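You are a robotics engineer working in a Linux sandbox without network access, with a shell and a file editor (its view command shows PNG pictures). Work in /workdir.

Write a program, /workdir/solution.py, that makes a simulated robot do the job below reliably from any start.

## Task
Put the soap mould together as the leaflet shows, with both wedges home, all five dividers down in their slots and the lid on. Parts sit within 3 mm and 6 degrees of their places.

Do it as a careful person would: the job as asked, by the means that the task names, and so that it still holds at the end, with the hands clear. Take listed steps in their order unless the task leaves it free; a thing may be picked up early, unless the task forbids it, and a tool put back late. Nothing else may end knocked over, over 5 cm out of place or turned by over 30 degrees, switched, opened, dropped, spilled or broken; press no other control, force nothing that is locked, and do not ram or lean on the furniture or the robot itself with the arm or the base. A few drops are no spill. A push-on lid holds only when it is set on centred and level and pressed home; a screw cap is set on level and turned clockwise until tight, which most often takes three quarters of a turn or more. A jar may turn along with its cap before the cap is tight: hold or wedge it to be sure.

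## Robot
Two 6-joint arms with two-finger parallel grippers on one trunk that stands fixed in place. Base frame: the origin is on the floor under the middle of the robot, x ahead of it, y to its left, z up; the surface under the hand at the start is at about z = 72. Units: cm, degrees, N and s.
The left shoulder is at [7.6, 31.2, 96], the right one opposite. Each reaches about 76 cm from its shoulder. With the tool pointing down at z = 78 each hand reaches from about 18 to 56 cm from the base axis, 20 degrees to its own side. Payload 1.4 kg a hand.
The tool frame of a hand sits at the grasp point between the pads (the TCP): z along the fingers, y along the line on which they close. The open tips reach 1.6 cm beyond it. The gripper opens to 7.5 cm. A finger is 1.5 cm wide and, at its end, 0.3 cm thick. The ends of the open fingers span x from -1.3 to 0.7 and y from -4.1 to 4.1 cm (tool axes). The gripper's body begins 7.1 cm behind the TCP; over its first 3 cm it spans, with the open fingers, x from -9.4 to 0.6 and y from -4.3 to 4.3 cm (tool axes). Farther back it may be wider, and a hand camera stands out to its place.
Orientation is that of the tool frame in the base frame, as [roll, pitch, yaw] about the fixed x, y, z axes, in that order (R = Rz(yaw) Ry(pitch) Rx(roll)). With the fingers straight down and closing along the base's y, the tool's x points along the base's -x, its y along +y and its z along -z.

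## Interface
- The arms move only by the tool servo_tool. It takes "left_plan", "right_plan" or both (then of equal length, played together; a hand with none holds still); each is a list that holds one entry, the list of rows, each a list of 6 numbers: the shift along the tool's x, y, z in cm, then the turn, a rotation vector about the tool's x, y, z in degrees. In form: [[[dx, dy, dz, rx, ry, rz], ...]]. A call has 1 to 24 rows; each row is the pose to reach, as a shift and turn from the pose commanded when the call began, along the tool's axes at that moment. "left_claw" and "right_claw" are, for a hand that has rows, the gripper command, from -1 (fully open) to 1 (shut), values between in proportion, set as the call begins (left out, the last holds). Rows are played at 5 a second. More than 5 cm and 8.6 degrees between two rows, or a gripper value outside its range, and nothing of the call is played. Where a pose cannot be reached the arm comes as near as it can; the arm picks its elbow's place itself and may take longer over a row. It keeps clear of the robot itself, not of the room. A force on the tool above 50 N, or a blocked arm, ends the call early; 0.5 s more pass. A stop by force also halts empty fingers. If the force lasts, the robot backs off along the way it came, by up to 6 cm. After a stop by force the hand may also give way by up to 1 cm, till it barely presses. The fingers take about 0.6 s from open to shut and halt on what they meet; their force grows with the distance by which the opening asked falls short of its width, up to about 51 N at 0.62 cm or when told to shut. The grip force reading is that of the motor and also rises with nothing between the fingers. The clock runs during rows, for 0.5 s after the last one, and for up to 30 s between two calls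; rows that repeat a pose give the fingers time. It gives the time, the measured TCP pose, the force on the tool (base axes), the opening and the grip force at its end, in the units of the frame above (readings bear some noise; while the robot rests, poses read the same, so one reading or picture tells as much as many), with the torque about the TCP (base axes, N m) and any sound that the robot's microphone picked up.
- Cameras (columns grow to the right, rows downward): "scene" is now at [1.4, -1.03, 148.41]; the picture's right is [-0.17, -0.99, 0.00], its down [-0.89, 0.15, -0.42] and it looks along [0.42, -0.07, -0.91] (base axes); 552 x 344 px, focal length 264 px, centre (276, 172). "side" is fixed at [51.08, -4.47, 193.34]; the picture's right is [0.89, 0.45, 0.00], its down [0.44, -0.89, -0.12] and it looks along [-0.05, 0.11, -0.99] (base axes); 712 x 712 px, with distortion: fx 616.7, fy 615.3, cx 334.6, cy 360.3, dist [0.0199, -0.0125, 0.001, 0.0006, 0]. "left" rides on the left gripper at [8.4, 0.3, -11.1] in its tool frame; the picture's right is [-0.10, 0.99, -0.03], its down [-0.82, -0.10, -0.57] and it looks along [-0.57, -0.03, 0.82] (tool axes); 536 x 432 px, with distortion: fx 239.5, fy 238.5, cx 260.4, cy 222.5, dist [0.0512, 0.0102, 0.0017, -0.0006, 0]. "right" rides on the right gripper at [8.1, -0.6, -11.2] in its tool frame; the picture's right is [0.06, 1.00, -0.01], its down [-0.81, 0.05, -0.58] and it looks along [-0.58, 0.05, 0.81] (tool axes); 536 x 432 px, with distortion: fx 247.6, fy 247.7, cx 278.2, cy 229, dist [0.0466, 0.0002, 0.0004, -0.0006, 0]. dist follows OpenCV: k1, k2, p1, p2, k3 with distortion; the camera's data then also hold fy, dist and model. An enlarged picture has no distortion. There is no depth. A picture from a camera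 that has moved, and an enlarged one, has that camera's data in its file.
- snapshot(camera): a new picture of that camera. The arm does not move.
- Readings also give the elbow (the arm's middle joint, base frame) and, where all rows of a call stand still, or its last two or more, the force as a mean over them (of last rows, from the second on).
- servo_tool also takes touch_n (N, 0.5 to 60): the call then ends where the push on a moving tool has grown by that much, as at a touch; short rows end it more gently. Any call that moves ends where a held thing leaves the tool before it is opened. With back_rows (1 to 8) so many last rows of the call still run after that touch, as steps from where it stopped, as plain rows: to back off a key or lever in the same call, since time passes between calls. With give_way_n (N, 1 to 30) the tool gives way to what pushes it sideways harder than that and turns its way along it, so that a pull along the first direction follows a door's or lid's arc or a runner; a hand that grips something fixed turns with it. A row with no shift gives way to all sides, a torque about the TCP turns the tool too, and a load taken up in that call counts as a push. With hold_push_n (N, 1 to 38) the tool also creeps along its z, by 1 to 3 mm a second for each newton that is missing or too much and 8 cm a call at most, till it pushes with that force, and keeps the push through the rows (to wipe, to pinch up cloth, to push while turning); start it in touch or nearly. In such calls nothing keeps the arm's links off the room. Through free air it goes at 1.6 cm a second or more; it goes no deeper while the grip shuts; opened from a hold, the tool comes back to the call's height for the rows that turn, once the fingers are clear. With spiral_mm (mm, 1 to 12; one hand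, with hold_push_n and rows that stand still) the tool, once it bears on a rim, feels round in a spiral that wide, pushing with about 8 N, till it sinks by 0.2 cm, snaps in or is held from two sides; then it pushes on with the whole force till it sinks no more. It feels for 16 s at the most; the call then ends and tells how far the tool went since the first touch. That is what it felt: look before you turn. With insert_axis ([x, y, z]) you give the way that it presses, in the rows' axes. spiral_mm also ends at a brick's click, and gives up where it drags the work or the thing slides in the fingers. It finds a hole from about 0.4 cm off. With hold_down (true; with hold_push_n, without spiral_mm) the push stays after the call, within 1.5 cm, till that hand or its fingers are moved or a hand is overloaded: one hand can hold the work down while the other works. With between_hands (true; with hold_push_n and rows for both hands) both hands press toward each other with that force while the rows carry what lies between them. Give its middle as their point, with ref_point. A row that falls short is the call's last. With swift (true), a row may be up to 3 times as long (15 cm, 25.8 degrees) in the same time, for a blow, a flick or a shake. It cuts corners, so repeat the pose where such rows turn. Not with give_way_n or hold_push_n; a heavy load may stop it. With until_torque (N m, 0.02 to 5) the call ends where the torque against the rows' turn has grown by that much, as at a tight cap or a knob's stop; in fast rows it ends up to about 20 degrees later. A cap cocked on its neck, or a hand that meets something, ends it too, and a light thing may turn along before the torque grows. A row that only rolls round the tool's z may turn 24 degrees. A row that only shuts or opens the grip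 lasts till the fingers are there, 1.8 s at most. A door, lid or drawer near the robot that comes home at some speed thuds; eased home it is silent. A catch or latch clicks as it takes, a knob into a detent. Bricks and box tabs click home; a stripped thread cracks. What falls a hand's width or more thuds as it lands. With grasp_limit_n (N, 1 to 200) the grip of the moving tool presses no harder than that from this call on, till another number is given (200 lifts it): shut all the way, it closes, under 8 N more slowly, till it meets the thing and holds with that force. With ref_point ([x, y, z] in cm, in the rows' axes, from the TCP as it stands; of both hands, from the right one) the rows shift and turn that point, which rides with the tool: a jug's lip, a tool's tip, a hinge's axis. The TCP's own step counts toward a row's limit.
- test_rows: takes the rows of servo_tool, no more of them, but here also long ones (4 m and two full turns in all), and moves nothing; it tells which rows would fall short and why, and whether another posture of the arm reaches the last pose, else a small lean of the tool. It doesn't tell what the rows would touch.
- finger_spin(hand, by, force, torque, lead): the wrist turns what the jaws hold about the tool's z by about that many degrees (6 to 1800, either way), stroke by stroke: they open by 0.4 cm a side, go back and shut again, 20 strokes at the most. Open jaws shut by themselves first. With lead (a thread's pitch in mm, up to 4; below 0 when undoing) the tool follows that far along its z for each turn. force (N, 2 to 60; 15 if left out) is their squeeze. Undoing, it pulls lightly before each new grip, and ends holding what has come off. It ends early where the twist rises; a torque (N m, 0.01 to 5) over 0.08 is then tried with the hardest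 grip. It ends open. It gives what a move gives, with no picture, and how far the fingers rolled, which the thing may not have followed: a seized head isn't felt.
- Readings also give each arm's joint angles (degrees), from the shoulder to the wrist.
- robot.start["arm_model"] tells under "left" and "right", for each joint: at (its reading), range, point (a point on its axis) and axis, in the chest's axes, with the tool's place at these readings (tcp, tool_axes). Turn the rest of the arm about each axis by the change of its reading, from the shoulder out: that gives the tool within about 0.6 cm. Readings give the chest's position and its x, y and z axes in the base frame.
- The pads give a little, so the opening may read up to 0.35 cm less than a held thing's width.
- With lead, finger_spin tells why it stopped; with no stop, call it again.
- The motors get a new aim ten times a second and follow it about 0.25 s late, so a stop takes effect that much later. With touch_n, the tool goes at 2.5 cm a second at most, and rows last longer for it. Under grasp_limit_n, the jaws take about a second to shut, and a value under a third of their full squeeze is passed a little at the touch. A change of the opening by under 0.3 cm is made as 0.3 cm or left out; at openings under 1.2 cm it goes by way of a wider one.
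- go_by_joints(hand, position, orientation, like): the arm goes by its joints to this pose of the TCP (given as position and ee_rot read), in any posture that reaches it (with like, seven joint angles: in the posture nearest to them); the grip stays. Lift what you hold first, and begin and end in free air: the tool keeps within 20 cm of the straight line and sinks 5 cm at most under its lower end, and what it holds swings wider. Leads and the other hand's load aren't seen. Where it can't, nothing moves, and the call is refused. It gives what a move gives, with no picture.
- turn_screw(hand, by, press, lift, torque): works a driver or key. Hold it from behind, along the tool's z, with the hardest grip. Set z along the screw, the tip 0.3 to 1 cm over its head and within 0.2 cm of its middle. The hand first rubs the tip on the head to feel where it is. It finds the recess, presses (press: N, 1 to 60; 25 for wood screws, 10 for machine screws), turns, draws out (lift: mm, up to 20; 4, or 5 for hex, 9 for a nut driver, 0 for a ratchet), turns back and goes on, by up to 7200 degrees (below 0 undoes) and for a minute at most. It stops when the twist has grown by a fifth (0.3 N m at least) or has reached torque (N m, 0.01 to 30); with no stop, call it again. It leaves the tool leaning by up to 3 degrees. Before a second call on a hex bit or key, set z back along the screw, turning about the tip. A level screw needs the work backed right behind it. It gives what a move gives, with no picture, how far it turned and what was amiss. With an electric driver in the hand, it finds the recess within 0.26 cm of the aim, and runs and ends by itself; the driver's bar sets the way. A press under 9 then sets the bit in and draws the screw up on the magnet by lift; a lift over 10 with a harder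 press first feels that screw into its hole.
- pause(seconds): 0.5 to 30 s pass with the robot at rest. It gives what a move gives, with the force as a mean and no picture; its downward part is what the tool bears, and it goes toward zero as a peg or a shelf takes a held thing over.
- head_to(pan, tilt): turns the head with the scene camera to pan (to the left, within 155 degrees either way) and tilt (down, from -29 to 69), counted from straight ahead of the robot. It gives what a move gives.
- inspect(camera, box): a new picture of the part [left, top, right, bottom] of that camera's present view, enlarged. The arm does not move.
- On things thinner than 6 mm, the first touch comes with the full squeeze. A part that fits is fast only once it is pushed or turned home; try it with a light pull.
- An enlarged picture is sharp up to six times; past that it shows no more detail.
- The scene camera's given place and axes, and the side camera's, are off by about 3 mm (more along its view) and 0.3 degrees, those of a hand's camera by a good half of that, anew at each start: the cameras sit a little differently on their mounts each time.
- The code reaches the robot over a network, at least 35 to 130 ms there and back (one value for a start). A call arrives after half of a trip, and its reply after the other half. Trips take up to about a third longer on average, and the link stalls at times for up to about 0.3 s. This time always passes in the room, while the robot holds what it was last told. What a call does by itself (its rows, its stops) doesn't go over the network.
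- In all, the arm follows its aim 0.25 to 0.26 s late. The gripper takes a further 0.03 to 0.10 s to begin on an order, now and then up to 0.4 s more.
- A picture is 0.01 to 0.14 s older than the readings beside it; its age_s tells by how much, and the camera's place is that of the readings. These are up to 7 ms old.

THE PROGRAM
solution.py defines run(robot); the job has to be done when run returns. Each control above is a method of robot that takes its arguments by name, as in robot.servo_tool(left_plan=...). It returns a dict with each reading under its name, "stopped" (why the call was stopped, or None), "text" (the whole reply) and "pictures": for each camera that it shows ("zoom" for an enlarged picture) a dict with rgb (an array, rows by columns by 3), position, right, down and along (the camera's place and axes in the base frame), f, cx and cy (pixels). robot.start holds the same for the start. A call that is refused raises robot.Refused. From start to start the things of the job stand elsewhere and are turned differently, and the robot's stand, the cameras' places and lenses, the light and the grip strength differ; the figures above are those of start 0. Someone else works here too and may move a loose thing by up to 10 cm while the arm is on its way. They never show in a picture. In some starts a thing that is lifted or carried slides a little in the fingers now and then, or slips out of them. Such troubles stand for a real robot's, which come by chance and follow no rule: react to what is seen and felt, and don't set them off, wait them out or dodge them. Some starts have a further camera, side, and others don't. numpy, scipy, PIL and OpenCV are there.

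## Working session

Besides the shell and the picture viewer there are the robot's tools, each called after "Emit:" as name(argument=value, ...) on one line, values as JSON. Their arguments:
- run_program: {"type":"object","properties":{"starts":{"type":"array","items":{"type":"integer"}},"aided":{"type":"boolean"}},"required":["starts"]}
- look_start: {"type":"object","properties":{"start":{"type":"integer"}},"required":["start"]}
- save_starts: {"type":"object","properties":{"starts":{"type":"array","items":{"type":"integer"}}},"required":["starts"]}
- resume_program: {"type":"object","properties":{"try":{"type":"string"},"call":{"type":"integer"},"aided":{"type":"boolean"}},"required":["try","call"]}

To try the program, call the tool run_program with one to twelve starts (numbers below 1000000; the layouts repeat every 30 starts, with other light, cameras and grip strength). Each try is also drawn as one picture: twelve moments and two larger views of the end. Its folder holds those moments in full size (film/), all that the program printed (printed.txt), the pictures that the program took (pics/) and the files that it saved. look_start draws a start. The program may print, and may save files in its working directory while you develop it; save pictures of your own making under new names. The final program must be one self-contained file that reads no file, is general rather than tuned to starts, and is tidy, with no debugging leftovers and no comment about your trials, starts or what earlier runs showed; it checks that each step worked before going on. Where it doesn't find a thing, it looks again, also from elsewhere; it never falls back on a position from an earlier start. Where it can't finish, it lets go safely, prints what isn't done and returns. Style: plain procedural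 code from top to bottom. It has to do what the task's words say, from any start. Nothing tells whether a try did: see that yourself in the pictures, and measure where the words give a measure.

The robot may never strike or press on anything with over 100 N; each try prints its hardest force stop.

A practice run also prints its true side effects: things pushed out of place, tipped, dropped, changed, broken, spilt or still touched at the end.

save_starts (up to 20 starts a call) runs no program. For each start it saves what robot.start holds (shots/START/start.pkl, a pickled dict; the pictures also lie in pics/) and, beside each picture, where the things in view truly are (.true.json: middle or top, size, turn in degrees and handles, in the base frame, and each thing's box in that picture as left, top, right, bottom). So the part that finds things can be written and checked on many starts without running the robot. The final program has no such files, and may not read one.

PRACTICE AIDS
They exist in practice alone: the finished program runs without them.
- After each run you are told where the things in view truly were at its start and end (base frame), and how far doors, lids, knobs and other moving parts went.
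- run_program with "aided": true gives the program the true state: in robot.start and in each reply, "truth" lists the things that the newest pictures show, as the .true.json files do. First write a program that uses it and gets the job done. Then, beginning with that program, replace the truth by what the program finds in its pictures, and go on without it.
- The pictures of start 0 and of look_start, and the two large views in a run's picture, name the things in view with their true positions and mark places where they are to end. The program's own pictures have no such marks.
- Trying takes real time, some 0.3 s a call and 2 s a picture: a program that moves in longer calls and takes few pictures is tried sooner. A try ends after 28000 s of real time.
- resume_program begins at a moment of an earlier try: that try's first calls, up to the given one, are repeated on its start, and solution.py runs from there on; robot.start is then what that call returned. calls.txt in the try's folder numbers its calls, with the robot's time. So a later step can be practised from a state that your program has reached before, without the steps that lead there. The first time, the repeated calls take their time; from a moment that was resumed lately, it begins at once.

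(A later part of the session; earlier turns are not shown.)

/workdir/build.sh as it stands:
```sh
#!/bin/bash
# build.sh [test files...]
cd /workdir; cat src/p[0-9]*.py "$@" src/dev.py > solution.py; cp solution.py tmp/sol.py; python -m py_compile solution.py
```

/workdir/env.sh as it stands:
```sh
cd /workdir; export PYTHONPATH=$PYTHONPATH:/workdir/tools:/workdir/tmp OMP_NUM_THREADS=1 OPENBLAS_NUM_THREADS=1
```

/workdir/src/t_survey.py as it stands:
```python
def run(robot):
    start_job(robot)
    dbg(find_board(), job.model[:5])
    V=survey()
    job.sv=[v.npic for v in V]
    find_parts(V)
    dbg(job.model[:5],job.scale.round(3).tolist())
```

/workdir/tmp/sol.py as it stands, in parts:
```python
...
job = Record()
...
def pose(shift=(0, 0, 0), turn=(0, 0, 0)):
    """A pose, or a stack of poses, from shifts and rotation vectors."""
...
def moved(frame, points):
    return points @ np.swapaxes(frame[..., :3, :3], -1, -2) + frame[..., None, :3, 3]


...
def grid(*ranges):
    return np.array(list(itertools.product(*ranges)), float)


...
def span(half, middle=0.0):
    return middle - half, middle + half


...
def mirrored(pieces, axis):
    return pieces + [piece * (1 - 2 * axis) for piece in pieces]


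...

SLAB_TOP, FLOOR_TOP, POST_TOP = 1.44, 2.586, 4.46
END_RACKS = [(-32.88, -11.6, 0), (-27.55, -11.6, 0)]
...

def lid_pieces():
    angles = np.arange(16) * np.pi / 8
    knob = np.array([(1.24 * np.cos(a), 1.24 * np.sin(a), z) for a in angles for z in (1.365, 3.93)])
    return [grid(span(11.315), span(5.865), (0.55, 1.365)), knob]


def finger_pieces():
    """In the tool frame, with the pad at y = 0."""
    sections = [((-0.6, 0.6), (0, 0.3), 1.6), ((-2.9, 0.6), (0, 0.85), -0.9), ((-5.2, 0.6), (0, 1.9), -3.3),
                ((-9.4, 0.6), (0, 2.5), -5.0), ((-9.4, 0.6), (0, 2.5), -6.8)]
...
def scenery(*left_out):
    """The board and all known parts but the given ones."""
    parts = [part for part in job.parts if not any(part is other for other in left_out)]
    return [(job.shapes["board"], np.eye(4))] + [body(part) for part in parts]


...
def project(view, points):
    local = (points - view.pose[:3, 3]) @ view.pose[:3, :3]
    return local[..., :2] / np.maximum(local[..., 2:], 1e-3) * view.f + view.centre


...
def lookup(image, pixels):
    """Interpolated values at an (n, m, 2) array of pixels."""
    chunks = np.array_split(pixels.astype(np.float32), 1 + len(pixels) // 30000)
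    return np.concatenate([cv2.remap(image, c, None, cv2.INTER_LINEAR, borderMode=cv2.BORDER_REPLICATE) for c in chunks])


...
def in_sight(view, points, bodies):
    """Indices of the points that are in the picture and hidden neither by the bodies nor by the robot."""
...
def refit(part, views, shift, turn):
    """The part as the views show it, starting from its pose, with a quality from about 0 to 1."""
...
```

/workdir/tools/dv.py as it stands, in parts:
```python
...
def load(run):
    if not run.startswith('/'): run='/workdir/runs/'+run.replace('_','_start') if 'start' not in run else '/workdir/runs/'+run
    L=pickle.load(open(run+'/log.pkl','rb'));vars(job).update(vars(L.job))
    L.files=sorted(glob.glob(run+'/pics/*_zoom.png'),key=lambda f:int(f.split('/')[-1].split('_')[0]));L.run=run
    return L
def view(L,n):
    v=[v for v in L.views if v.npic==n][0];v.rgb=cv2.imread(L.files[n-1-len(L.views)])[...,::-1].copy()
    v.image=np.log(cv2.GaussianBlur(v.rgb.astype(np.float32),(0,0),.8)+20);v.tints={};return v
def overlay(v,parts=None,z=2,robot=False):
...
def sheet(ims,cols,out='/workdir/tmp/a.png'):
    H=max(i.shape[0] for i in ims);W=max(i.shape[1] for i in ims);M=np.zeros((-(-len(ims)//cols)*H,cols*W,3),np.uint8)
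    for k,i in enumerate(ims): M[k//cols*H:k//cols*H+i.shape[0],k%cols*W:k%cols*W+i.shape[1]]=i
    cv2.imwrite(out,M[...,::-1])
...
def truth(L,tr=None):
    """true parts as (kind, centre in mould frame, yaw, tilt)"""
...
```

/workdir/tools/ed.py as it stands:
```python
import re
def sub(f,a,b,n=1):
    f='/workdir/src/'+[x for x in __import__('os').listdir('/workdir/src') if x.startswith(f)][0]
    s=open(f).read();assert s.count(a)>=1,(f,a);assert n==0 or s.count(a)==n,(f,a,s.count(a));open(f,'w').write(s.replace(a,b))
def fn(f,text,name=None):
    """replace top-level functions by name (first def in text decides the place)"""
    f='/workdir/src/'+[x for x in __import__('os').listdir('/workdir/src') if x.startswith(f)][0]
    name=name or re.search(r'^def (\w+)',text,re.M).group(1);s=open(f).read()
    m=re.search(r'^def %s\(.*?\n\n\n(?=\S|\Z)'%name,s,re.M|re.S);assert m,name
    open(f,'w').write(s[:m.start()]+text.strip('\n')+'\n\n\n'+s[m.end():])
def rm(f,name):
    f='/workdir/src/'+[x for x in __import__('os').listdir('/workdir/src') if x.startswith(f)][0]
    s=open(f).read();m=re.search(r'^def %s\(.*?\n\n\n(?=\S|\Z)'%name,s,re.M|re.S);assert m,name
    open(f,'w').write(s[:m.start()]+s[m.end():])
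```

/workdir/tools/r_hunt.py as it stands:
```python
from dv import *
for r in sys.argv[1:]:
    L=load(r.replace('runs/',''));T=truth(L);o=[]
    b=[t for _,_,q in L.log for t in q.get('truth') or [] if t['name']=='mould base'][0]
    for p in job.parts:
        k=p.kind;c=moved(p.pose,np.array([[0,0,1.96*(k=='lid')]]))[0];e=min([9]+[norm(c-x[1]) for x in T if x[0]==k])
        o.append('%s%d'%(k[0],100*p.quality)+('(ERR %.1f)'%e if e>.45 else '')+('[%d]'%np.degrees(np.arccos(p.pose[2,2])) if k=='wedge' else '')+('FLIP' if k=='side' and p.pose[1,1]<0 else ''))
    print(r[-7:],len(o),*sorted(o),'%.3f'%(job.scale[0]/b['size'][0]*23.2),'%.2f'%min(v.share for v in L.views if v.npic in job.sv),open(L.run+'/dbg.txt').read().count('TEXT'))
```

Emit:
run_program(starts=[1,4,8,9,10,12,14,15,16,18,19,20], aided=true)

```text
start 1: the program ran to its end; ended at 56 s after 36 calls; force stops 0; side effects: none; picture: runs/010_start1/film.png
truly, at the start (base frame, cm): slotted side middle [46.5, 26.3, 72.2], turned 103.0 degrees; slotted side middle [40.9, 25.0, 72.2], turned 103.0 degrees; end board middle [29.6, 28.8, 71.6], turned 103.0 degrees; end board middle [30.8, 23.6, 71.6], turned 103.0 degrees; divider middle [39.3, -18.9, 71.6], turned 107.0 degrees; divider middle [40.6, -24.4, 71.6], turned 103.0 degrees; divider middle [41.1, -30.3, 71.6], turned 97.0 degrees; divider middle [42.4, -32.3, 71.6], turned 103.0 degrees; divider middle [43.4, -36.2, 71.6], turned 103.0 degrees; wedge middle [38.6, 16.2, 70.2], turned 168.0 degrees; wedge middle [34.3, 5.5, 70.2], turned 142.0 degrees; mould lid middle [66.8, -20.9, 70.7], turned -95.0 degrees; mould leaflet middle [62.5, 42.3, 81.1], turned -75.0 degrees; mould base middle [48.4, -0.5, 71.3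], turned -77.0 degrees; mould board middle [42.7, -1.9, 70.0], turned -77.0 degrees
truly, at the end (base frame, cm): slotted side middle [46.5, 26.3, 72.2], turned 103.0 degrees; slotted side middle [40.9, 25.0, 72.2], turned 103.0 degrees; end board middle [29.6, 28.8, 71.6], turned 103.0 degrees; end board middle [30.8, 23.6, 71.6], turned 103.0 degrees; divider middle [39.3, -18.9, 71.6], turned 107.0 degrees; divider middle [40.6, -24.4, 71.6], turned 103.0 degrees; divider middle [41.1, -30.3, 71.6], turned 97.0 degrees; divider middle [42.4, -32.3, 71.6], turned 103.0 degrees; divider middle [43.4, -36.2, 71.6], turned 103.0 degrees; wedge middle [38.6, 16.2, 70.2], turned 168.0 degrees; wedge middle [34.3, 5.5, 70.2], turned 142.0 degrees; mould lid middle [66.8, -20.9, 70.7], turned -95.0 degrees; mould board middle [42.7, -1.9, 70.0], turned -77.0 degrees

start 4: the program ran to its end; ended at 55 s after 37 calls; force stops 0; side effects: none; picture: runs/010_start4/film.png
truly, at the start (base frame, cm): slotted side middle [63.5, 5.9, 71.6], turned 78.0 degrees; slotted side middle [57.7, 7.1, 71.6], turned 78.0 degrees; end board middle [48.8, 15.7, 71.0], turned 78.0 degrees; end board middle [47.6, 10.4, 71.0], turned 78.0 degrees; divider middle [36.8, -36.1, 71.0], turned 74.0 degrees; divider middle [35.3, -38.8, 71.0], turned 78.0 degrees; divider middle [33.6, -41.4, 71.0], turned 78.0 degrees; divider middle [32.2, -45.3, 71.0], turned 91.0 degrees; divider middle [32.2, -49.4, 71.0], turned 70.0 degrees; wedge middle [40.8, -16.5, 69.2], turned -41.0 degrees; wedge middle [52.3, 4.5, 69.2], turned 165.0 degrees; mould lid middle [54.0, -44.0, 70.5], turned -175.0 degrees; mould board middle [47.4, -18.7, 69.5], turned -102.0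 degrees; mould base middle [53.2, -20.0, 70.8], turned -102.0 degrees; cotton bud box middle [65.5, 30.7, 72.2], turned 80.0 degrees
truly, at the end (base frame, cm): slotted side middle [63.5, 5.9, 71.6], turned 78.0 degrees; slotted side middle [57.7, 7.1, 71.6], turned 78.0 degrees; end board middle [48.8, 15.7, 71.0], turned 78.0 degrees; end board middle [47.6, 10.4, 71.0], turned 78.0 degrees; divider middle [36.8, -36.1, 71.0], turned 74.0 degrees; divider middle [35.3, -38.8, 71.0], turned 78.0 degrees; divider middle [33.6, -41.4, 71.0], turned 78.0 degrees; divider middle [32.2, -45.3, 71.0], turned 91.0 degrees; divider middle [32.2, -49.4, 71.0], turned 70.0 degrees; wedge middle [40.8, -16.5, 69.2], turned -41.0 degrees; wedge middle [52.3, 4.5, 69.2], turned 165.0 degrees; mould lid middle [54.0, -44.0, 70.5], turned -175.0 degrees; cotton bud box middle [65.5, 30.7, 72.2], turned 80.0 degrees; mould board middle [47.4, -18.7, 69.5], turned -102.0 degrees; mould base middle [53.2, -20.0, 70.8], turned -102.0 degrees; shampoo flask middle [25.0, -71.9, 73.0], turned 79.0 degrees

start 8: the program ran to its end; ended at 54 s after 36 calls; force stops 0; side effects: none; picture: runs/010_start8/film.png
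truly, at the start (base frame, cm): slotted side middle [60.6, 17.8, 77.7], turned 87.0 degrees; slotted side middle [55.1, 18.1, 77.7], turned 87.0 degrees; end board middle [45.7, 24.7, 77.1], turned 87.0 degrees; end board middle [45.4, 19.6, 77.1], turned 87.0 degrees; divider middle [41.8, -22.2, 77.1], turned 84.0 degrees; divider middle [39.9, -29.0, 77.1], turned 88.0 degrees; divider middle [40.2, -32.9, 77.1], turned 87.0 degrees; divider middle [41.0, -35.0, 77.1], turned 87.0 degrees; divider middle [40.8, -38.9, 77.1], turned 87.0 degrees; wedge middle [48.7, 9.6, 75.5], turned 100.0 degrees; wedge middle [44.4, 8.1, 76.8], turned -93.0 degrees; mould lid middle [55.3, -31.6, 76.5], turned 78.0 degrees; toothpaste tube middle [33.5, 41.8, 80.7], turned 30.0 degrees; mould board middle [49.5, -7.1, 75.4], turned -93.0 degrees; mould base middle [55.1, -7.4, 76.8], turned -93.0 degrees
truly, at the end (base frame, cm): slotted side middle [60.6, 17.8, 77.7], turned 87.0 degrees; slotted side middle [55.1, 18.1, 77.7], turned 87.0 degrees; end board middle [45.7, 24.7, 77.1], turned 87.0 degrees; end board middle [45.4, 19.6, 77.1], turned 87.0 degrees; divider middle [41.8, -22.2, 77.1], turned 84.0 degrees; divider middle [39.9, -29.0, 77.1], turned 88.0 degrees; divider middle [40.2, -32.9, 77.1], turned 87.0 degrees; divider middle [41.0, -35.0, 77.1], turned 87.0 degrees; divider middle [40.8, -38.9, 77.1], turned 87.0 degrees; wedge middle [48.7, 9.6, 75.5], turned 100.0 degrees; wedge middle [44.4, 8.1, 76.8], turned -93.0 degrees; mould lid middle [55.3, -31.6, 76.5], turned 78.0 degrees; toothpaste tube middle [33.5, 41.8, 80.7], turned 30.0 degrees

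start 9: the program ran to its end; ended at 52 s after 36 calls; force stops 0; side effects: none; picture: runs/010_start9/film.png
truly, at the start (base frame, cm): slotted side middle [54.3, 2.6, 73.3], turned 79.0 degrees; slotted side middle [48.6, 3.8, 73.3], turned 79.0 degrees; end board middle [39.8, 12.0, 72.7], turned 79.0 degrees; end board middle [38.6, 4.1, 72.7], turned 78.0 degrees; divider middle [28.9, -38.8, 72.7], turned 82.0 degrees; divider middle [27.6, -41.6, 72.7], turned 79.0 degrees; divider middle [28.1, -44.2, 72.7], turned 75.0 degrees; divider middle [25.9, -49.6, 72.7], turned 79.0 degrees; divider middle [25.1, -53.7, 72.7], turned 79.0 degrees; wedge middle [37.0, 0.1, 72.5], turned -101.0 degrees; wedge middle [41.7, -3.2, 70.9], turned -154.0 degrees; mould lid middle [42.3, -56.4, 72.2], turned 166.0 degrees; mould board middle [39.0, -21.7, 71.2], turned -101.0 degrees; mould base middle [44.8, -22.9, 72.5], turned -101.0 degrees
truly, at the end (base frame, cm): slotted side middle [54.3, 2.6, 73.3], turned 79.0 degrees; slotted side middle [48.6, 3.8, 73.3], turned 79.0 degrees; end board middle [39.8, 12.0, 72.7], turned 79.0 degrees; end board middle [38.6, 4.1, 72.7], turned 78.0 degrees; divider middle [28.9, -38.8, 72.7], turned 82.0 degrees; divider middle [27.6, -41.6, 72.7], turned 79.0 degrees; divider middle [28.1, -44.2, 72.7], turned 75.0 degrees; divider middle [25.9, -49.6, 72.7], turned 79.0 degrees; divider middle [25.1, -53.7, 72.7], turned 79.0 degrees; wedge middle [37.0, 0.1, 72.5], turned -101.0 degrees; wedge middle [41.7, -3.2, 70.9], turned -154.0 degrees; mould lid middle [42.3, -56.4, 72.2], turned 166.0 degrees; mould base middle [44.8, -22.9, 72.5], turned -101.0 degrees; mould board middle [39.0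, -21.7, 71.2], turned -101.0 degrees; toothpaste tube middle [22.9, -71.1, 76.6], turned -154.0 degrees

start 10: the program ran to its end; ended at 55 s after 36 calls; force stops 0; side effects: none; picture: runs/010_start10/film.png
truly, at the start (base frame, cm): slotted side middle [46.7, 27.4, 76.3], turned 100.0 degrees; slotted side middle [41.1, 26.4, 76.3], turned 100.0 degrees; end board middle [30.2, 30.8, 75.7], turned 100.0 degrees; end board middle [31.1, 25.6, 75.7], turned 100.0 degrees; divider middle [36.4, -15.5, 75.7], turned 99.0 degrees; divider middle [37.9, -21.9, 75.7], turned 100.0 degrees; divider middle [37.5, -24.8, 75.7], turned 99.0 degrees; divider middle [37.4, -28.3, 75.7], turned 97.0 degrees; divider middle [39.9, -33.7, 75.7], turned 100.0 degrees; wedge middle [38.3, 15.2, 74.2], turned -147.0 degrees; wedge middle [37.0, 22.2, 74.2], turned -64.0 degrees; mould lid middle [53.2, -30.3, 75.1], turned 91.0 degrees; mould board middle [41.3, 0.0, 74.1], turned -80.0 degrees; mould base middle [46.9, 1.0, 75.4], turned -80.0 degrees; roll-on deodorant middle [41.9, 53.1, 77.3], turned -131.0 degrees; roll-on deodorant middle [69.3, -9.3, 77.3], turned 73.0 degrees
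truly, at the end (base frame, cm): slotted side middle [46.7, 27.4, 76.3], turned 100.0 degrees; slotted side middle [41.1, 26.4, 76.3], turned 100.0 degrees; end board middle [30.2, 30.8, 75.7], turned 100.0 degrees; end board middle [31.1, 25.6, 75.7], turned 100.0 degrees; divider middle [36.4, -15.5, 75.7], turned 99.0 degrees; divider middle [37.9, -21.9, 75.7], turned 100.0 degrees; divider middle [37.5, -24.8, 75.7], turned 99.0 degrees; divider middle [37.4, -28.3, 75.7], turned 97.0 degrees; divider middle [39.9, -33.7, 75.7], turned 100.0 degrees; wedge middle [38.3, 15.2, 74.2], turned -147.0 degrees; wedge middle [37.0, 22.2, 74.2], turned -64.0 degrees; mould lid middle [53.2, -30.3, 75.1], turned 91.0 degrees; roll-on deodorant middle [41.9, 53.1, 77.3], turned -131.0 degrees; mould board middle [41.3, 0.0, 74.1], turned -80.0 degrees; mould base middle [46.9, 1.0, 75.4], turned -80.0 degrees

start 12: the program ran to its end; ended at 53 s after 36 calls; force stops 0; side effects: none; picture: runs/010_start12/film.png
truly, at the start (base frame, cm): slotted side middle [58.6, 26.3, 77.0], turned 93.0 degrees; slotted side middle [52.7, 26.0, 77.0], turned 93.0 degrees; end board middle [42.0, 31.8, 76.4], turned 93.0 degrees; end board middle [42.2, 24.1, 76.4], turned 92.0 degrees; divider middle [43.5, -16.9, 76.4], turned 93.0 degrees; divider middle [44.7, -25.2, 76.4], turned 106.0 degrees; divider middle [43.9, -27.9, 76.4], turned 93.0 degrees; divider middle [43.5, -30.5, 76.4], turned 89.0 degrees; divider middle [46.1, -34.3, 76.4], turned 95.0 degrees; wedge middle [42.3, 19.4, 76.1], turned -87.0 degrees; wedge middle [42.7, 8.0, 74.9], turned -37.0 degrees; mould lid middle [58.3, -26.4, 75.8], turned -89.0 degrees; mould board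 middle [49.8, -1.4, 74.7], turned -87.0 degrees; mould base middle [55.7, -1.1, 76.1], turned -87.0 degrees; conditioner bottle middle [45.8, 53.8, 81.5], turned 40.0 degrees; mould leaflet middle [76.3, 38.1, 85.8], turned -86.0 degrees
truly, at the end (base frame, cm): slotted side middle [58.6, 26.3, 77.0], turned 93.0 degrees; slotted side middle [52.7, 26.0, 77.0], turned 93.0 degrees; end board middle [42.0, 31.8, 76.4], turned 93.0 degrees; end board middle [42.2, 24.1, 76.4], turned 92.0 degrees; divider middle [43.5, -16.9, 76.4], turned 93.0 degrees; divider middle [44.7, -25.2, 76.4], turned 106.0 degrees; divider middle [43.9, -27.9, 76.4], turned 93.0 degrees; divider middle [43.5, -30.5, 76.4], turned 89.0 degrees; divider middle [46.1, -34.3, 76.4], turned 95.0 degrees; wedge middle [42.3, 19.4, 76.1], turned -87.0 degrees; wedge middle [42.7, 8.0, 74.9], turned -37.0 degrees; mould lid middle [58.3, -26.4, 75.8], turned -89.0 degrees; conditioner bottle middle [45.8, 53.8, 81.5], turned 40.0 degrees

start 14: the program ran to its end; ended at 56 s after 36 calls; force stops 0; side effects: none; picture: runs/010_start14/film.png
truly, at the start (base frame, cm): slotted side middle [64.5, 3.6, 74.6], turned 79.0 degrees; slotted side middle [59.3, 6.7, 74.6], turned 79.0 degrees; end board middle [49.1, 10.5, 74.0], turned 81.0 degrees; end board middle [49.5, 7.4, 74.0], turned 79.0 degrees; divider middle [41.1, -33.9, 74.0], turned 80.0 degrees; divider middle [39.2, -39.1, 74.0], turned 79.0 degrees; divider middle [37.8, -41.0, 74.0], turned 76.0 degrees; divider middle [36.1, -48.6, 74.0], turned 72.0 degrees; divider middle [34.2, -51.6, 74.0], turned 64.0 degrees; wedge middle [52.0, 1.6, 72.5], turned -59.0 degrees; wedge middle [43.2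, -19.9, 72.5], turned -177.0 degrees; mould lid middle [60.7, -47.6, 73.4], turned 100.0 degrees; mould board middle [50.0, -20.0, 72.4], turned -101.0 degrees; mould base middle [55.6, -21.0, 73.7], turned -101.0 degrees
truly, at the end (base frame, cm): slotted side middle [64.5, 3.6, 74.6], turned 79.0 degrees; slotted side middle [59.3, 6.7, 74.6], turned 79.0 degrees; end board middle [49.1, 10.5, 74.0], turned 81.0 degrees; end board middle [49.5, 7.4, 74.0], turned 79.0 degrees; divider middle [41.1, -33.9, 74.0], turned 80.0 degrees; divider middle [39.2, -39.1, 74.0], turned 79.0 degrees; divider middle [37.8, -41.0, 74.0], turned 76.0 degrees; divider middle [36.1, -48.6, 74.0], turned 72.0 degrees; divider middle [34.2, -51.6, 74.0], turned 64.0 degrees; wedge middle [52.0, 1.6, 72.5], turned -59.0 degrees; wedge middle [43.2, -19.9, 72.5], turned -177.0 degrees; mould lid middle [60.7, -47.6, 73.4], turned 100.0 degrees; mould board middle [50.0, -20.0, 72.4], turned -101.0 degrees; mould base middle [55.6, -21.0, 73.7], turned -101.0 degrees

start 15: the program ran to its end; ended at 57 s after 36 calls; force stops 0; side effects: none; picture: runs/010_start15/film.png
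truly, at the start (base frame, cm): slotted side middle [66.2, 8.2, 73.0], turned 85.0 degrees; slotted side middle [60.5, 8.7, 73.0], turned 85.0 degrees; end board middle [51.2, 15.8, 72.4], turned 85.0 degrees; end board middle [50.7, 10.6, 72.4], turned 85.0 degrees; divider middle [47.3, -31.8, 72.4], turned 92.0 degrees; divider middle [42.3, -38.1, 72.4], turned 75.0 degrees; divider middle [44.4, -41.3, 72.4], turned 85.0 degrees; divider middle [44.7, -46.6, 72.4], turned 87.0 degrees; divider middle [43.6, -49.2, 72.4], turned 85.0 degrees; wedge middle [49.6, -11.3, 70.8], turned 124.0 degrees; wedge middle [49.2, -1.2, 72.1], turned -95.0 degrees; mould lid middle [64.4, -52.6, 71.5], turned -7.0 degrees; mould board middle [53.8, -16.9, 70.7], turned -95.0 degrees; mould base middle [59.5, -17.5, 72.1], turned -95.0 degrees; roll-on deodorant middle [63.1, 30.9, 73.9], turned -171.0 degrees
truly, at the end (base frame, cm): slotted side middle [66.2, 8.2, 73.0], turned 85.0 degrees; slotted side middle [60.5, 8.7, 73.0], turned 85.0 degrees; end board middle [51.2, 15.8, 72.4], turned 85.0 degrees; end board middle [50.7, 10.6, 72.4], turned 85.0 degrees; divider middle [47.3, -31.8, 72.4], turned 92.0 degrees; divider middle [42.3, -38.1, 72.4], turned 75.0 degrees; divider middle [44.4, -41.3, 72.4], turned 85.0 degrees; divider middle [44.7, -46.6, 72.4], turned 87.0 degrees; divider middle [43.6, -49.2, 72.4], turned 85.0 degrees; wedge middle [49.6, -11.3, 70.8], turned 124.0 degrees; wedge middle [49.2, -1.2, 72.1], turned -95.0 degrees; mould lid middle [64.4, -52.6, 71.5], turned -7.0 degrees; roll-on deodorant middle [63.1, 30.9, 73.9], turned -171.0 degrees; mould board middle [53.8, -16.9, 70.7], turned -95.0 degrees; mould base middle [59.5,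 -17.5, 72.1], turned -95.0 degrees

start 16: the program ran to its end; ended at 55 s after 36 calls; force stops 0; side effects: none; picture: runs/010_start16/film.png
truly, at the start (base frame, cm): slotted side middle [54.0, 24.0, 74.8], turned 86.0 degrees; slotted side middle [48.4, 24.4, 74.8], turned 86.0 degrees; end board middle [39.0, 31.2, 74.3], turned 86.0 degrees; end board middle [38.6, 26.1, 74.3], turned 86.0 degrees; divider middle [34.0, -15.9, 74.3], turned 96.0 degrees; divider middle [33.6, -21.4, 74.3], turned 86.0 degrees; divider middle [33.3, -25.3, 74.3], turned 86.0 degrees; divider middle [33.0, -29.2, 74.3], turned 86.0 degrees; divider middle [31.8, -34.4, 74.3], turned 87.0 degrees; wedge middle [42.0, 21.4, 72.8], turned -44.0 degrees; wedge middle [36.9, 9.3, 72.8], turned -153.0 degrees; mould lid middle [51.9, -30.3, 73.7], turned -166.0 degrees; mould board middle [42.2, -1.1, 72.6], turned -94.0 degrees; mould base middle [47.9, -1.5, 74.0], turned -94.0 degrees
truly, at the end (base frame, cm): slotted side middle [54.0, 24.0, 74.8], turned 86.0 degrees; slotted side middle [48.4, 24.4, 74.8], turned 86.0 degrees; end board middle [39.0, 31.2, 74.3], turned 86.0 degrees; end board middle [38.6, 26.1, 74.3], turned 86.0 degrees; divider middle [34.0, -15.9, 74.3], turned 96.0 degrees; divider middle [33.6, -21.4, 74.3], turned 86.0 degrees; divider middle [33.3, -25.3, 74.3], turned 86.0 degrees; divider middle [33.0, -29.2, 74.3], turned 86.0 degrees; divider middle [31.8, -34.4, 74.3], turned 87.0 degrees; wedge middle [42.0, 21.4, 72.8], turned -44.0 degrees; wedge middle [36.9, 9.3, 72.8], turned -153.0 degrees; mould lid middle [51.9, -30.3, 73.7], turned -166.0 degrees

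start 18: the program ran to its end; ended at 55 s after 36 calls; force stops 0; side effects: none; picture: runs/010_start18/film.png
truly, at the start (base frame, cm): slotted side middle [69.8, 20.6, 72.3], turned 80.0 degrees; slotted side middle [64.0, 21.6, 72.3], turned 80.0 degrees; end board middle [54.9, 29.7, 71.7], turned 80.0 degrees; end board middle [54.0, 24.4, 71.7], turned 80.0 degrees; divider middle [42.9, -22.0, 71.7], turned 74.0 degrees; divider middle [43.8, -24.7, 71.7], turned 80.0 degrees; divider middle [42.7, -26.9, 71.7], turned 81.0 degrees; divider middle [42.4, -32.9, 71.7], turned 80.0 degrees; divider middle [41.7, -37.0, 71.7], turned 80.0 degrees; wedge middle [57.2, 11.8, 69.8], turned 28.0 degrees; wedge middle [50.7, 3.5, 69.8], turned 136.0 degrees; mould lid middle [60.4, -34.5, 71.1], turned -1.0 degrees; mould board middle [54.9, -4.4, 70.1], turned -100.0 degrees; mould base middle [60.8, -5.4, 71.4], turned -100.0 degrees
truly, at the end (base frame, cm): slotted side middle [69.8, 20.6, 72.3], turned 80.0 degrees; slotted side middle [64.0, 21.6, 72.3], turned 80.0 degrees; end board middle [54.9, 29.7, 71.7], turned 80.0 degrees; end board middle [54.0, 24.4, 71.7], turned 80.0 degrees; divider middle [42.9, -22.0, 71.7], turned 74.0 degrees; divider middle [43.8, -24.7, 71.7], turned 80.0 degrees; divider middle [42.7, -26.9, 71.7], turned 81.0 degrees; divider middle [42.4, -32.9, 71.7], turned 80.0 degrees; divider middle [41.7, -37.0, 71.7], turned 80.0 degrees; wedge middle [57.2, 11.8, 69.8], turned 28.0 degrees; wedge middle [50.7, 3.5, 69.8], turned 136.0 degrees; mould lid middle [60.4, -34.5, 71.1], turned -1.0 degrees

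start 19: the program ran to its end; ended at 53 s after 36 calls; force stops 0; side effects: none; picture: runs/010_start19/film.png
truly, at the start (base frame, cm): slotted side middle [58.2, 15.3, 73.4], turned 82.0 degrees; slotted side middle [52.7, 16.0, 73.4], turned 82.0 degrees; end board middle [43.9, 23.3, 72.8], turned 82.0 degrees; end board middle [43.2, 18.2, 72.8], turned 82.0 degrees; divider middle [36.2, -24.2, 72.8], turned 82.0 degrees; divider middle [35.7, -28.0, 72.8], turned 82.0 degrees; divider middle [35.2, -31.9, 72.8], turned 82.0 degrees; divider middle [32.8, -34.3, 72.8], turned 84.0 degrees; divider middle [34.6, -38.6, 72.8], turned 82.0 degrees; wedge middle [46.5, 11.6, 71.4], turned 119.0 degrees; wedge middle [38.5, -2.6, 71.4], turned 109.0 degrees; mould lid middle [48.0, -35.8, 72.2], turned 78.0 degrees; mould board middle [45.3, -8.6, 71.2], turned -98.0 degrees; mould base middle [50.8, -9.3, 72.5], turned -98.0 degrees; mould leaflet middle [77.6, 25.9, 82.4], turned -97.0 degrees
truly, at the end (base frame, cm): slotted side middle [58.2, 15.3, 73.4], turned 82.0 degrees; slotted side middle [52.7, 16.0, 73.4], turned 82.0 degrees; end board middle [43.9, 23.3, 72.8], turned 82.0 degrees; end board middle [43.2, 18.2, 72.8], turned 82.0 degrees; divider middle [36.2, -24.2, 72.8], turned 82.0 degrees; divider middle [35.7, -28.0, 72.8], turned 82.0 degrees; divider middle [35.2, -31.9, 72.8], turned 82.0 degrees; divider middle [32.8, -34.3, 72.8], turned 84.0 degrees; divider middle [34.6, -38.6, 72.8], turned 82.0 degrees; wedge middle [46.5, 11.6, 71.4], turned 119.0 degrees; wedge middle [38.5, -2.6, 71.4], turned 109.0 degrees; mould lid middle [48.0, -35.8, 72.2], turned 78.0 degrees

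start 20: the program ran to its end; ended at 52 s after 36 calls; force stops 0; side effects: none; picture: runs/010_start20/film.png
truly, at the start (base frame, cm): slotted side middle [56.4, 22.4, 72.2], turned 97.0 degrees; slotted side middle [50.4, 21.6, 72.2], turned 97.0 degrees; end board middle [39.2, 26.7, 71.6], turned 97.0 degrees; end board middle [39.9, 21.2, 71.6], turned 97.0 degrees; divider middle [44.1, -22.9, 71.6], turned 89.0 degrees; divider middle [45.0, -29.2, 71.6], turned 97.0 degrees; divider middle [45.3, -34.6, 71.6], turned 95.0 degrees; divider middle [45.9, -39.5, 71.6], turned 106.0 degrees; divider middle [46.1, -43.5, 71.6], turned 90.0 degrees; wedge middle [45.9, 16.1, 70.2], turned -38.0 degrees; wedge middle [44.8, 9.2, 71.3], turned -133.0 degrees; mould lid middle [61.4, -40.4, 71.0], turned -62.0 degrees; mould board middle [49.5, -6.2, 69.9], turned -83.0 degrees; mould base middle [55.5, -5.4, 71.3], turned -83.0 degrees; mould leaflet middle [72.3, 34.4, 81.1], turned -82.0 degrees
truly, at the end (base frame, cm): slotted side middle [56.4, 22.4, 72.2], turned 97.0 degrees; slotted side middle [50.4, 21.6, 72.2], turned 97.0 degrees; end board middle [39.2, 26.7, 71.6], turned 97.0 degrees; end board middle [39.9, 21.2, 71.6], turned 97.0 degrees; divider middle [44.1, -22.9, 71.6], turned 89.0 degrees; divider middle [45.0, -29.2, 71.6], turned 97.0 degrees; divider middle [45.3, -34.6, 71.6], turned 95.0 degrees; divider middle [45.9, -39.5, 71.6], turned 106.0 degrees; divider middle [46.1, -43.5, 71.6], turned 90.0 degrees; wedge middle [45.9, 16.1, 70.2], turned -38.0 degrees; wedge middle [44.8, 9.2, 71.3], turned -133.0 degrees; mould lid middle [61.4, -40.4, 71.0], turned -62.0 degrees; mould board middle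 [49.5, -6.2, 69.9], turned -83.0 degrees; mould base middle [55.5, -5.4, 71.3], turned -83.0 degrees
```

```bash
. /workdir/env.sh; cd /workdir; python tools/r_hunt.py runs/010_*
```

```text
_start1 12 d60 d69 d77 d78 d81 e87 e93 l50 s80 s82 w89[89] w89[90] 1.001 0.73 0
start10 12 d66 d67 d78 d83 d83 e91 e93 l61 s76 s80 w89[89] w91[89] 1.003 0.74 0
start12 11 d72 d80 d81 d82 d82 e86 e87 s75 s79 w85[0] w88[89] 0.997 0.74 0
start14 12 d61 d65 d65 d65 d66 e50 e90 l72 s79 s85 w85[89] w93[89] 0.997 0.74 0
start15 12 d75 d75 d76 d76 d82 e89 e92 l77 s77 s78 w88[90] w90[0] 1.001 0.76 0
start16 12 d76 d77 d78 d80 d81 e87 e93 l65 s77 s83 w89[89] w92[89] 0.997 0.71 0
start18 12 d63 d72 d78 d78 d80 e92 e98 l67 s75 s78 w87[56] w87[57] 1.003 0.75 0
start19 12 d77 d80 d80 d80 d83 e87 e95 l46(ERR 0.5) s72 s78 w90[89] w95[89] 0.987 0.71 0
start20 12 d60 d66 d68 d73 d77 e84 e94 l75 s74 s81 w85[89] w93[0] 0.990 0.74 0
_start4 12 d77 d77 d79 d83 d83 e89 e93 l56 s74 s76 w90[55] w92[55] 0.993 0.75 0
_start8 12 d58 d68 d69 d75 d76 e91 e93 l46(ERR 4.8) s82 s84 w88[0] w90[89] 1.001 0.64 0
_start9 12 d72 d76 d78 d82 d83 e89 e92 l70 s75 s80 w85[0] w89[56] 0.996 0.72 0
```

```bash
. /workdir/env.sh; cd /workdir; python - <<'E'
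from dv import *
ims=[]
for r,ns in(('010_12',(11,13,17)),('010_8',(13,14,17)),('010_15',(11,13,17))):
    L=load(r);k,c,y,t=[x for x in truth(L) if x[0]=='lid'][0];job.parts=[p for p in job.parts if p.kind!='lid']
    V=[view(L,n) for n in job.sv]
    f=refit(Record(kind='lid',pose=pose(c-1.96*Z,y*Z)),V,.2,2);print(r,f.share,f.colour,f.quality,f.pose[:3,3],np.round(f.shares,2),t)
    for n in ns:
        v=view(L,n);im=overlay(v,[('lid',f.pose)],2.5);p=(project(v,c)*2.5).astype(int);x,y=np.clip(p-300,0,v.size*2.5-600).astype(int);ims.append(im[y:y+600,x:x+600])
sheet(ims,3)
E
```

```text
010_12 0.6981470412432755 0.08390995662807334 0.29145819550402 [25.39  1.17  0.01] [0.73 0.74 0.65 0.96 0.68 0.63 0.68 0.67 0.71 0.75 0.67 0.76] 0
010_8 0.6764539808018069 0.22671809945060817 0.4176462994909994 [24.24  1.56 -0.  ] [0.83 0.77 0.57 0.61 0.62 0.62 0.6  0.6  0.6  0.67 0.67 0.83 0.75] 0
010_15 0.7831184056271981 0.8746933179743756 0.7831184056271981 [34.41  8.04 -0.2 ] [0.55 0.71 0.7  0.61 0.92 0.84 0.89] 5
```

View /workdir/tmp/a.png

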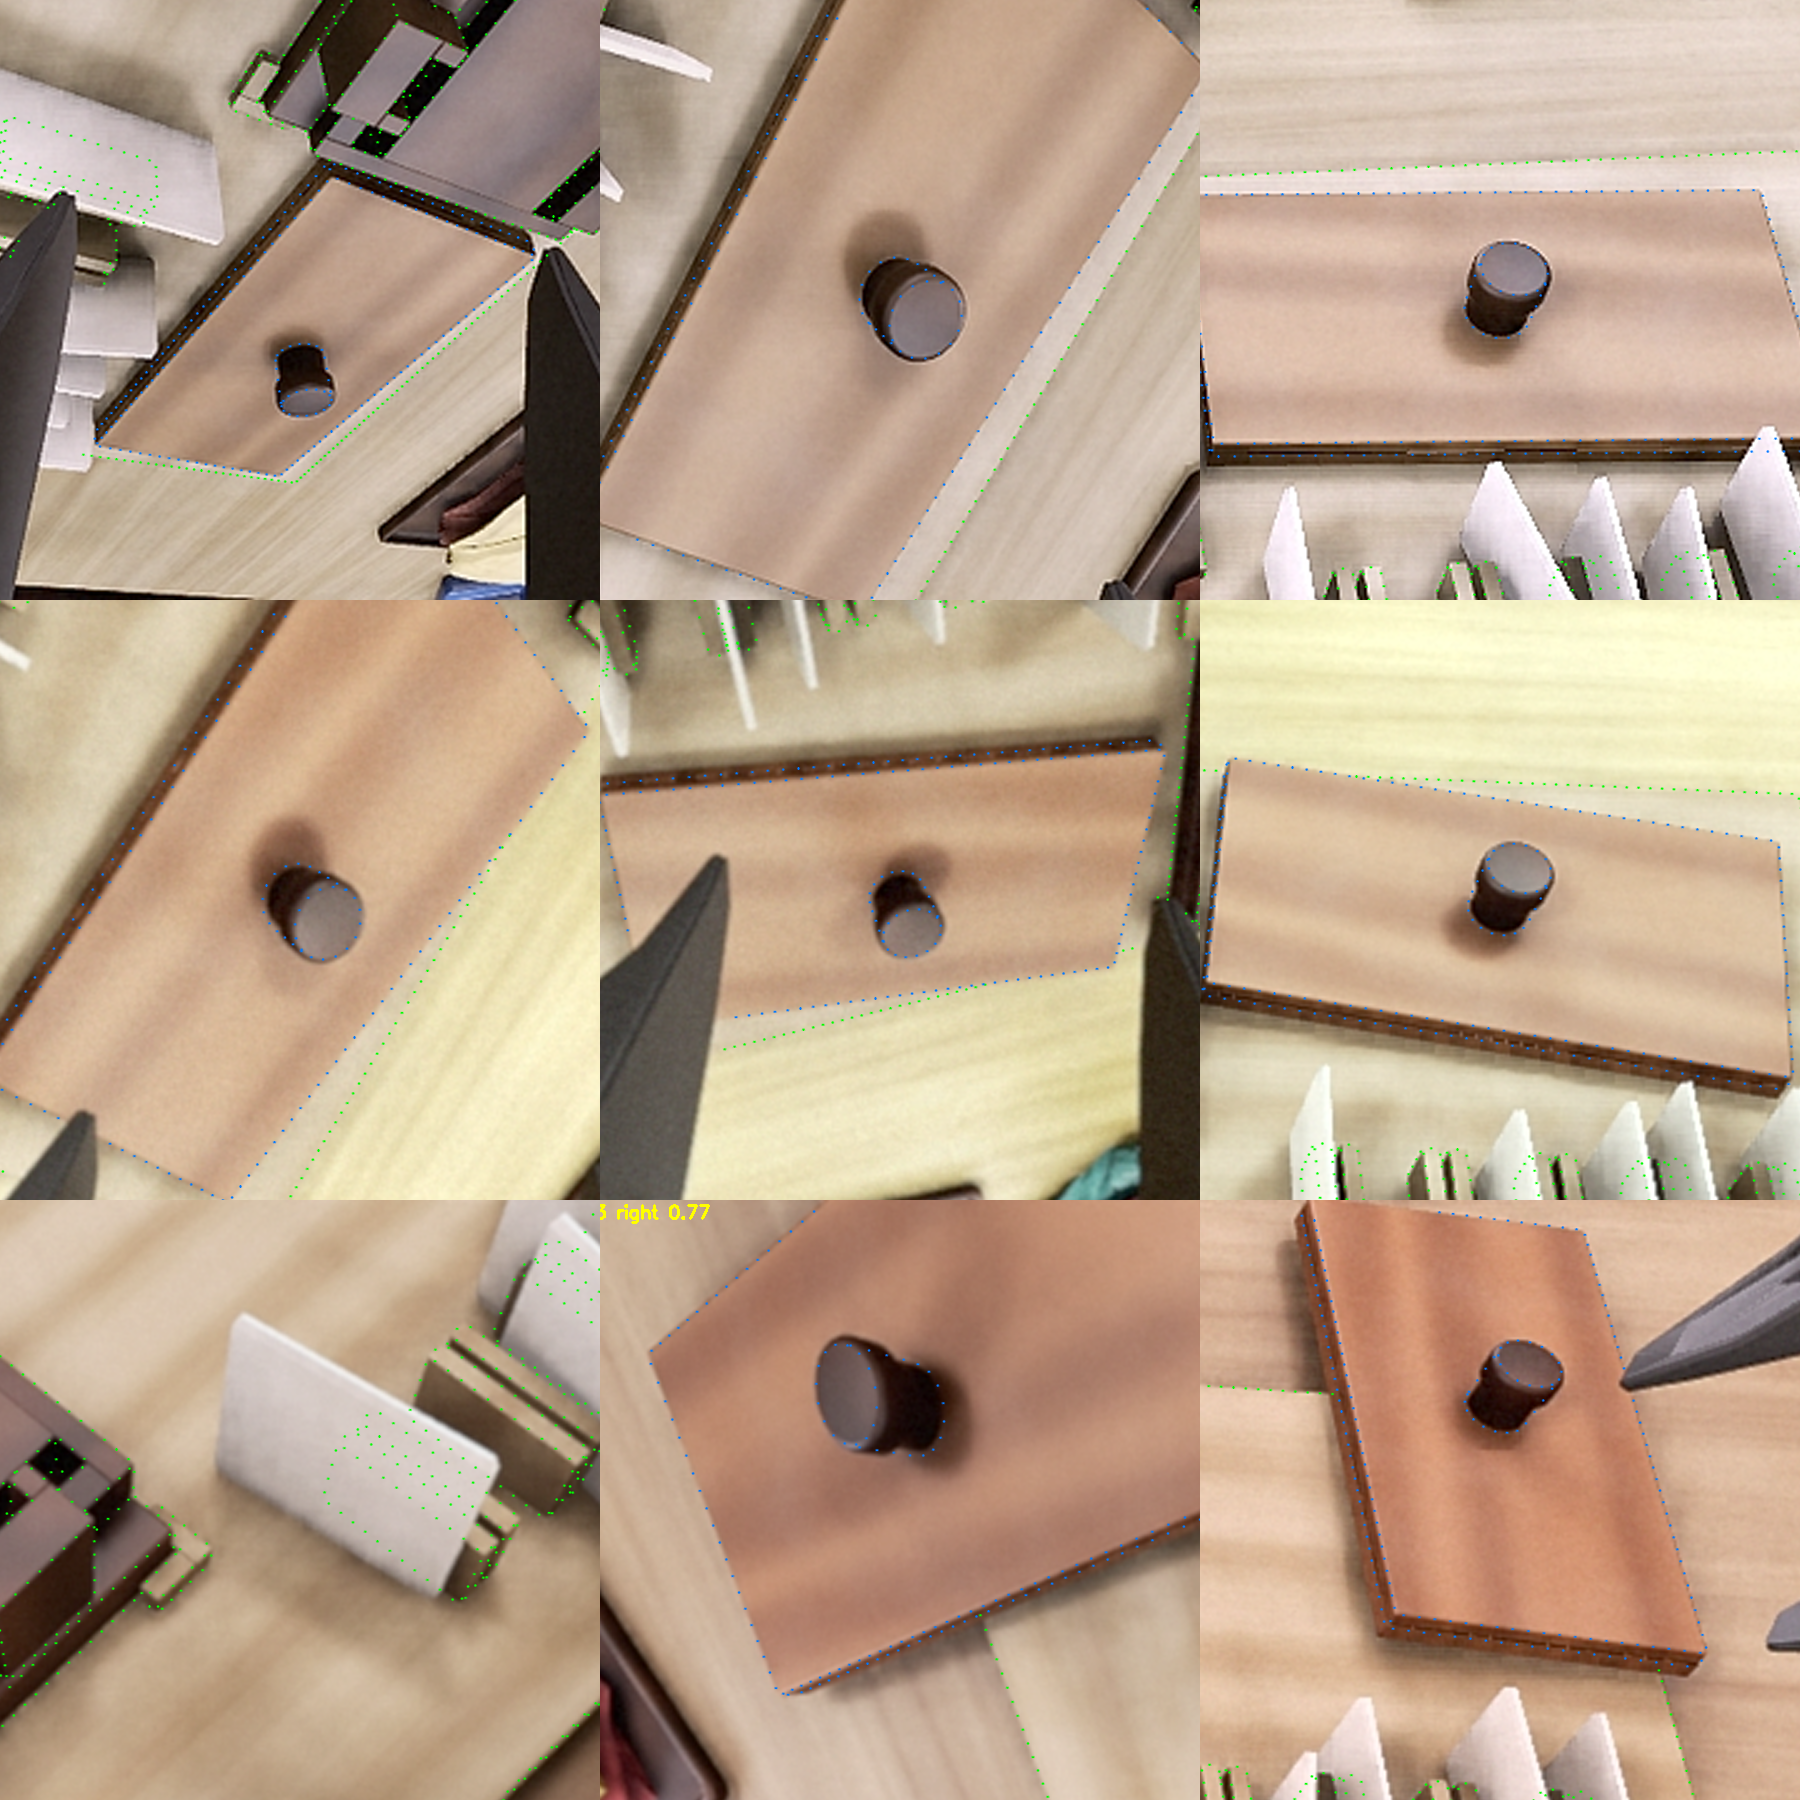

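```bash
. /workdir/env.sh; cd /workdir; python - <<'E'
from ed import *
fn('p2','''
def lid_pieces():
    """A plate with a skirt that goes round the walls, and a knob."""
    angles = np.arange(16) * np.pi / 8
    knob = [np.array([(radius * np.cos(a), radius * np.sin(a), z) for a in angles for radius, z in rings])
            for rings in (((1.15, 1.365), (1.15, 3.15)), ((1.38, 3.15), (1.3, 3.9)))]
    skirt = mirrored([grid((10.85, 11.315), span(5.865), (0, SKIRT))], X) + mirrored([grid(span(10.85), (5.42, 5.865), (0, SKIRT))], Y)
    return [grid(span(11.315), span(5.865), (SKIRT, 1.365))] + skirt + knob
''')
sub('p2','SLAB_TOP, FLOOR_TOP, POST_TOP = 1.44, 2.586, 4.46','SLAB_TOP, FLOOR_TOP, POST_TOP, WALL_TOP, SKIRT = 1.44, 2.586, 4.46, 7.61, 0.55')
E
./build.sh src/t_survey.py
cat > tools/colstat.py <<'E'
from dv import *
out=[]
for d in sorted(glob.glob('runs/010_*'))+['runs/009_start%d'%i for i in(0,2,3,7,11,13)]:
    L=load(d[5:])
    if '009' in d: job.parts=pickle.load(open('tmp/parts_%s.pkl'%d[5:].replace('start',''),'rb'))
    k,c,y,t=[x for x in truth(L) if x[0]=='lid'][0];job.parts=[p for p in job.parts if p.kind!='lid']+[Record(kind='lid',pose=pose(c-1.96*Z,y*Z))]
    S={k:[] for k in('lid','board','side','end board')}
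    for n in job.sv:
        v=view(L,n);sk=job.shapes['board'].skin;sk=sk[abs(sk[:,2])<.01];sk=sk[in_sight(v,sk,scenery())]
        B=lookup(v.image,project(v,sk)[:,None])[:,0];b=np.median(B,0);S['board'].append(B-b)
        for p in job.parts:
            if p.kind in S:
                sk=moved(p.pose,job.shapes[p.kind].skin);sk=sk[in_sight(v,sk,scenery())]
                if len(sk): S[p.kind].append(lookup(v.image,project(v,sk)[:,None])[:,0]-b)
    M=np.array([(1,-1,0),(0,1,-1),(0,1,0)]).T;S={k:np.vstack(x)@M for k,x in S.items()}
    print(d[-7:],*[(k[0],np.median(x,0)*100) [1].round().astype(int) for k,x in S.items() if k!='board'],'lid rg p10',(100*np.percentile(S['lid'][:,0],10)).round(),'board',(100*np.percentile(S['board'][:,0],[10,90])).round())
E
python tools/colstat.py
```

```text
_start1 [ 17   2 -22] [ 29  13 -75] [ 21   8 -72] lid rg p10 10.0 board [-4.  4.]
start10 [ 16   1 -21] [ 28   8 -67] [ 25   6 -81] lid rg p10 11.0 board [-4.  5.]
start12 [ 9  3 -9] [ 21  24 -76] [ 18  19 -79] lid rg p10 6.0 board [-3.  3.]
start14 [ 11   6 -17] [ 21  23 -89] [ 16  14 -70] lid rg p10 4.0 board [-6.  3.]
start15 [ 21   3 -31] [ 29  12 -85] [ 25   9 -77] lid rg p10 13.0 board [-6.  5.]
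start16 [ 13   6 -14] [ 27  26 -74] [ 23  22 -77] lid rg p10 8.0 board [-4.  5.]
start18 [ 16   4 -21] [ 30  21 -78] [ 29  21 -90] lid rg p10 10.0 board [-6.  6.]
start19 [11  1 -9] [ 26  13 -65] [ 23   9 -81] lid rg p10 7.0 board [-4.  5.]
start20 [ 16   9 -27] [ 28  27 -80] [ 23  21 -79] lid rg p10 11.0 board [-3.  5.]
_start4 [ 12   4 -17] [ 25  15 -79] [ 20  11 -72] lid rg p10 8.0 board [-3.  4.]
_start8 [ 11   0 -10] [ 30  12 -73] [ 25  10 -73] lid rg p10 7.0 board [-4.  6.]
_start9 [ 15   7 -23] [ 24  23 -75] [ 21  17 -80] lid rg p10 11.0 board [-3.  3.]
_start0 [ 12   5 -20] [ 27  18 -77] [ 23  15 -80] lid rg p10 8.0 board [-3.  5.]
_start2 [ 14   2 -18] [ 30  15 -78] [ 29  14 -85] lid rg p10 8.0 board [-5.  7.]
_start3 [ 15   0 -21] [ 28   6 -80] [ 24   5 -82] lid rg p10 11.0 board [-5.  5.]
_start7 [ 16  12 -21] [ 25  30 -69] [ 22  20 -87] lid rg p10 10.0 board [-4.  3.]
start11 [ 14   3 -21] [ 23   9 -70] [ 20   8 -74] lid rg p10 7.0 board [-4.  4.]
start13 [ 12   4 -18] [ 25  19 -77] [ 19  16 -70] lid rg p10 8.0 board [-4.  4.]
```

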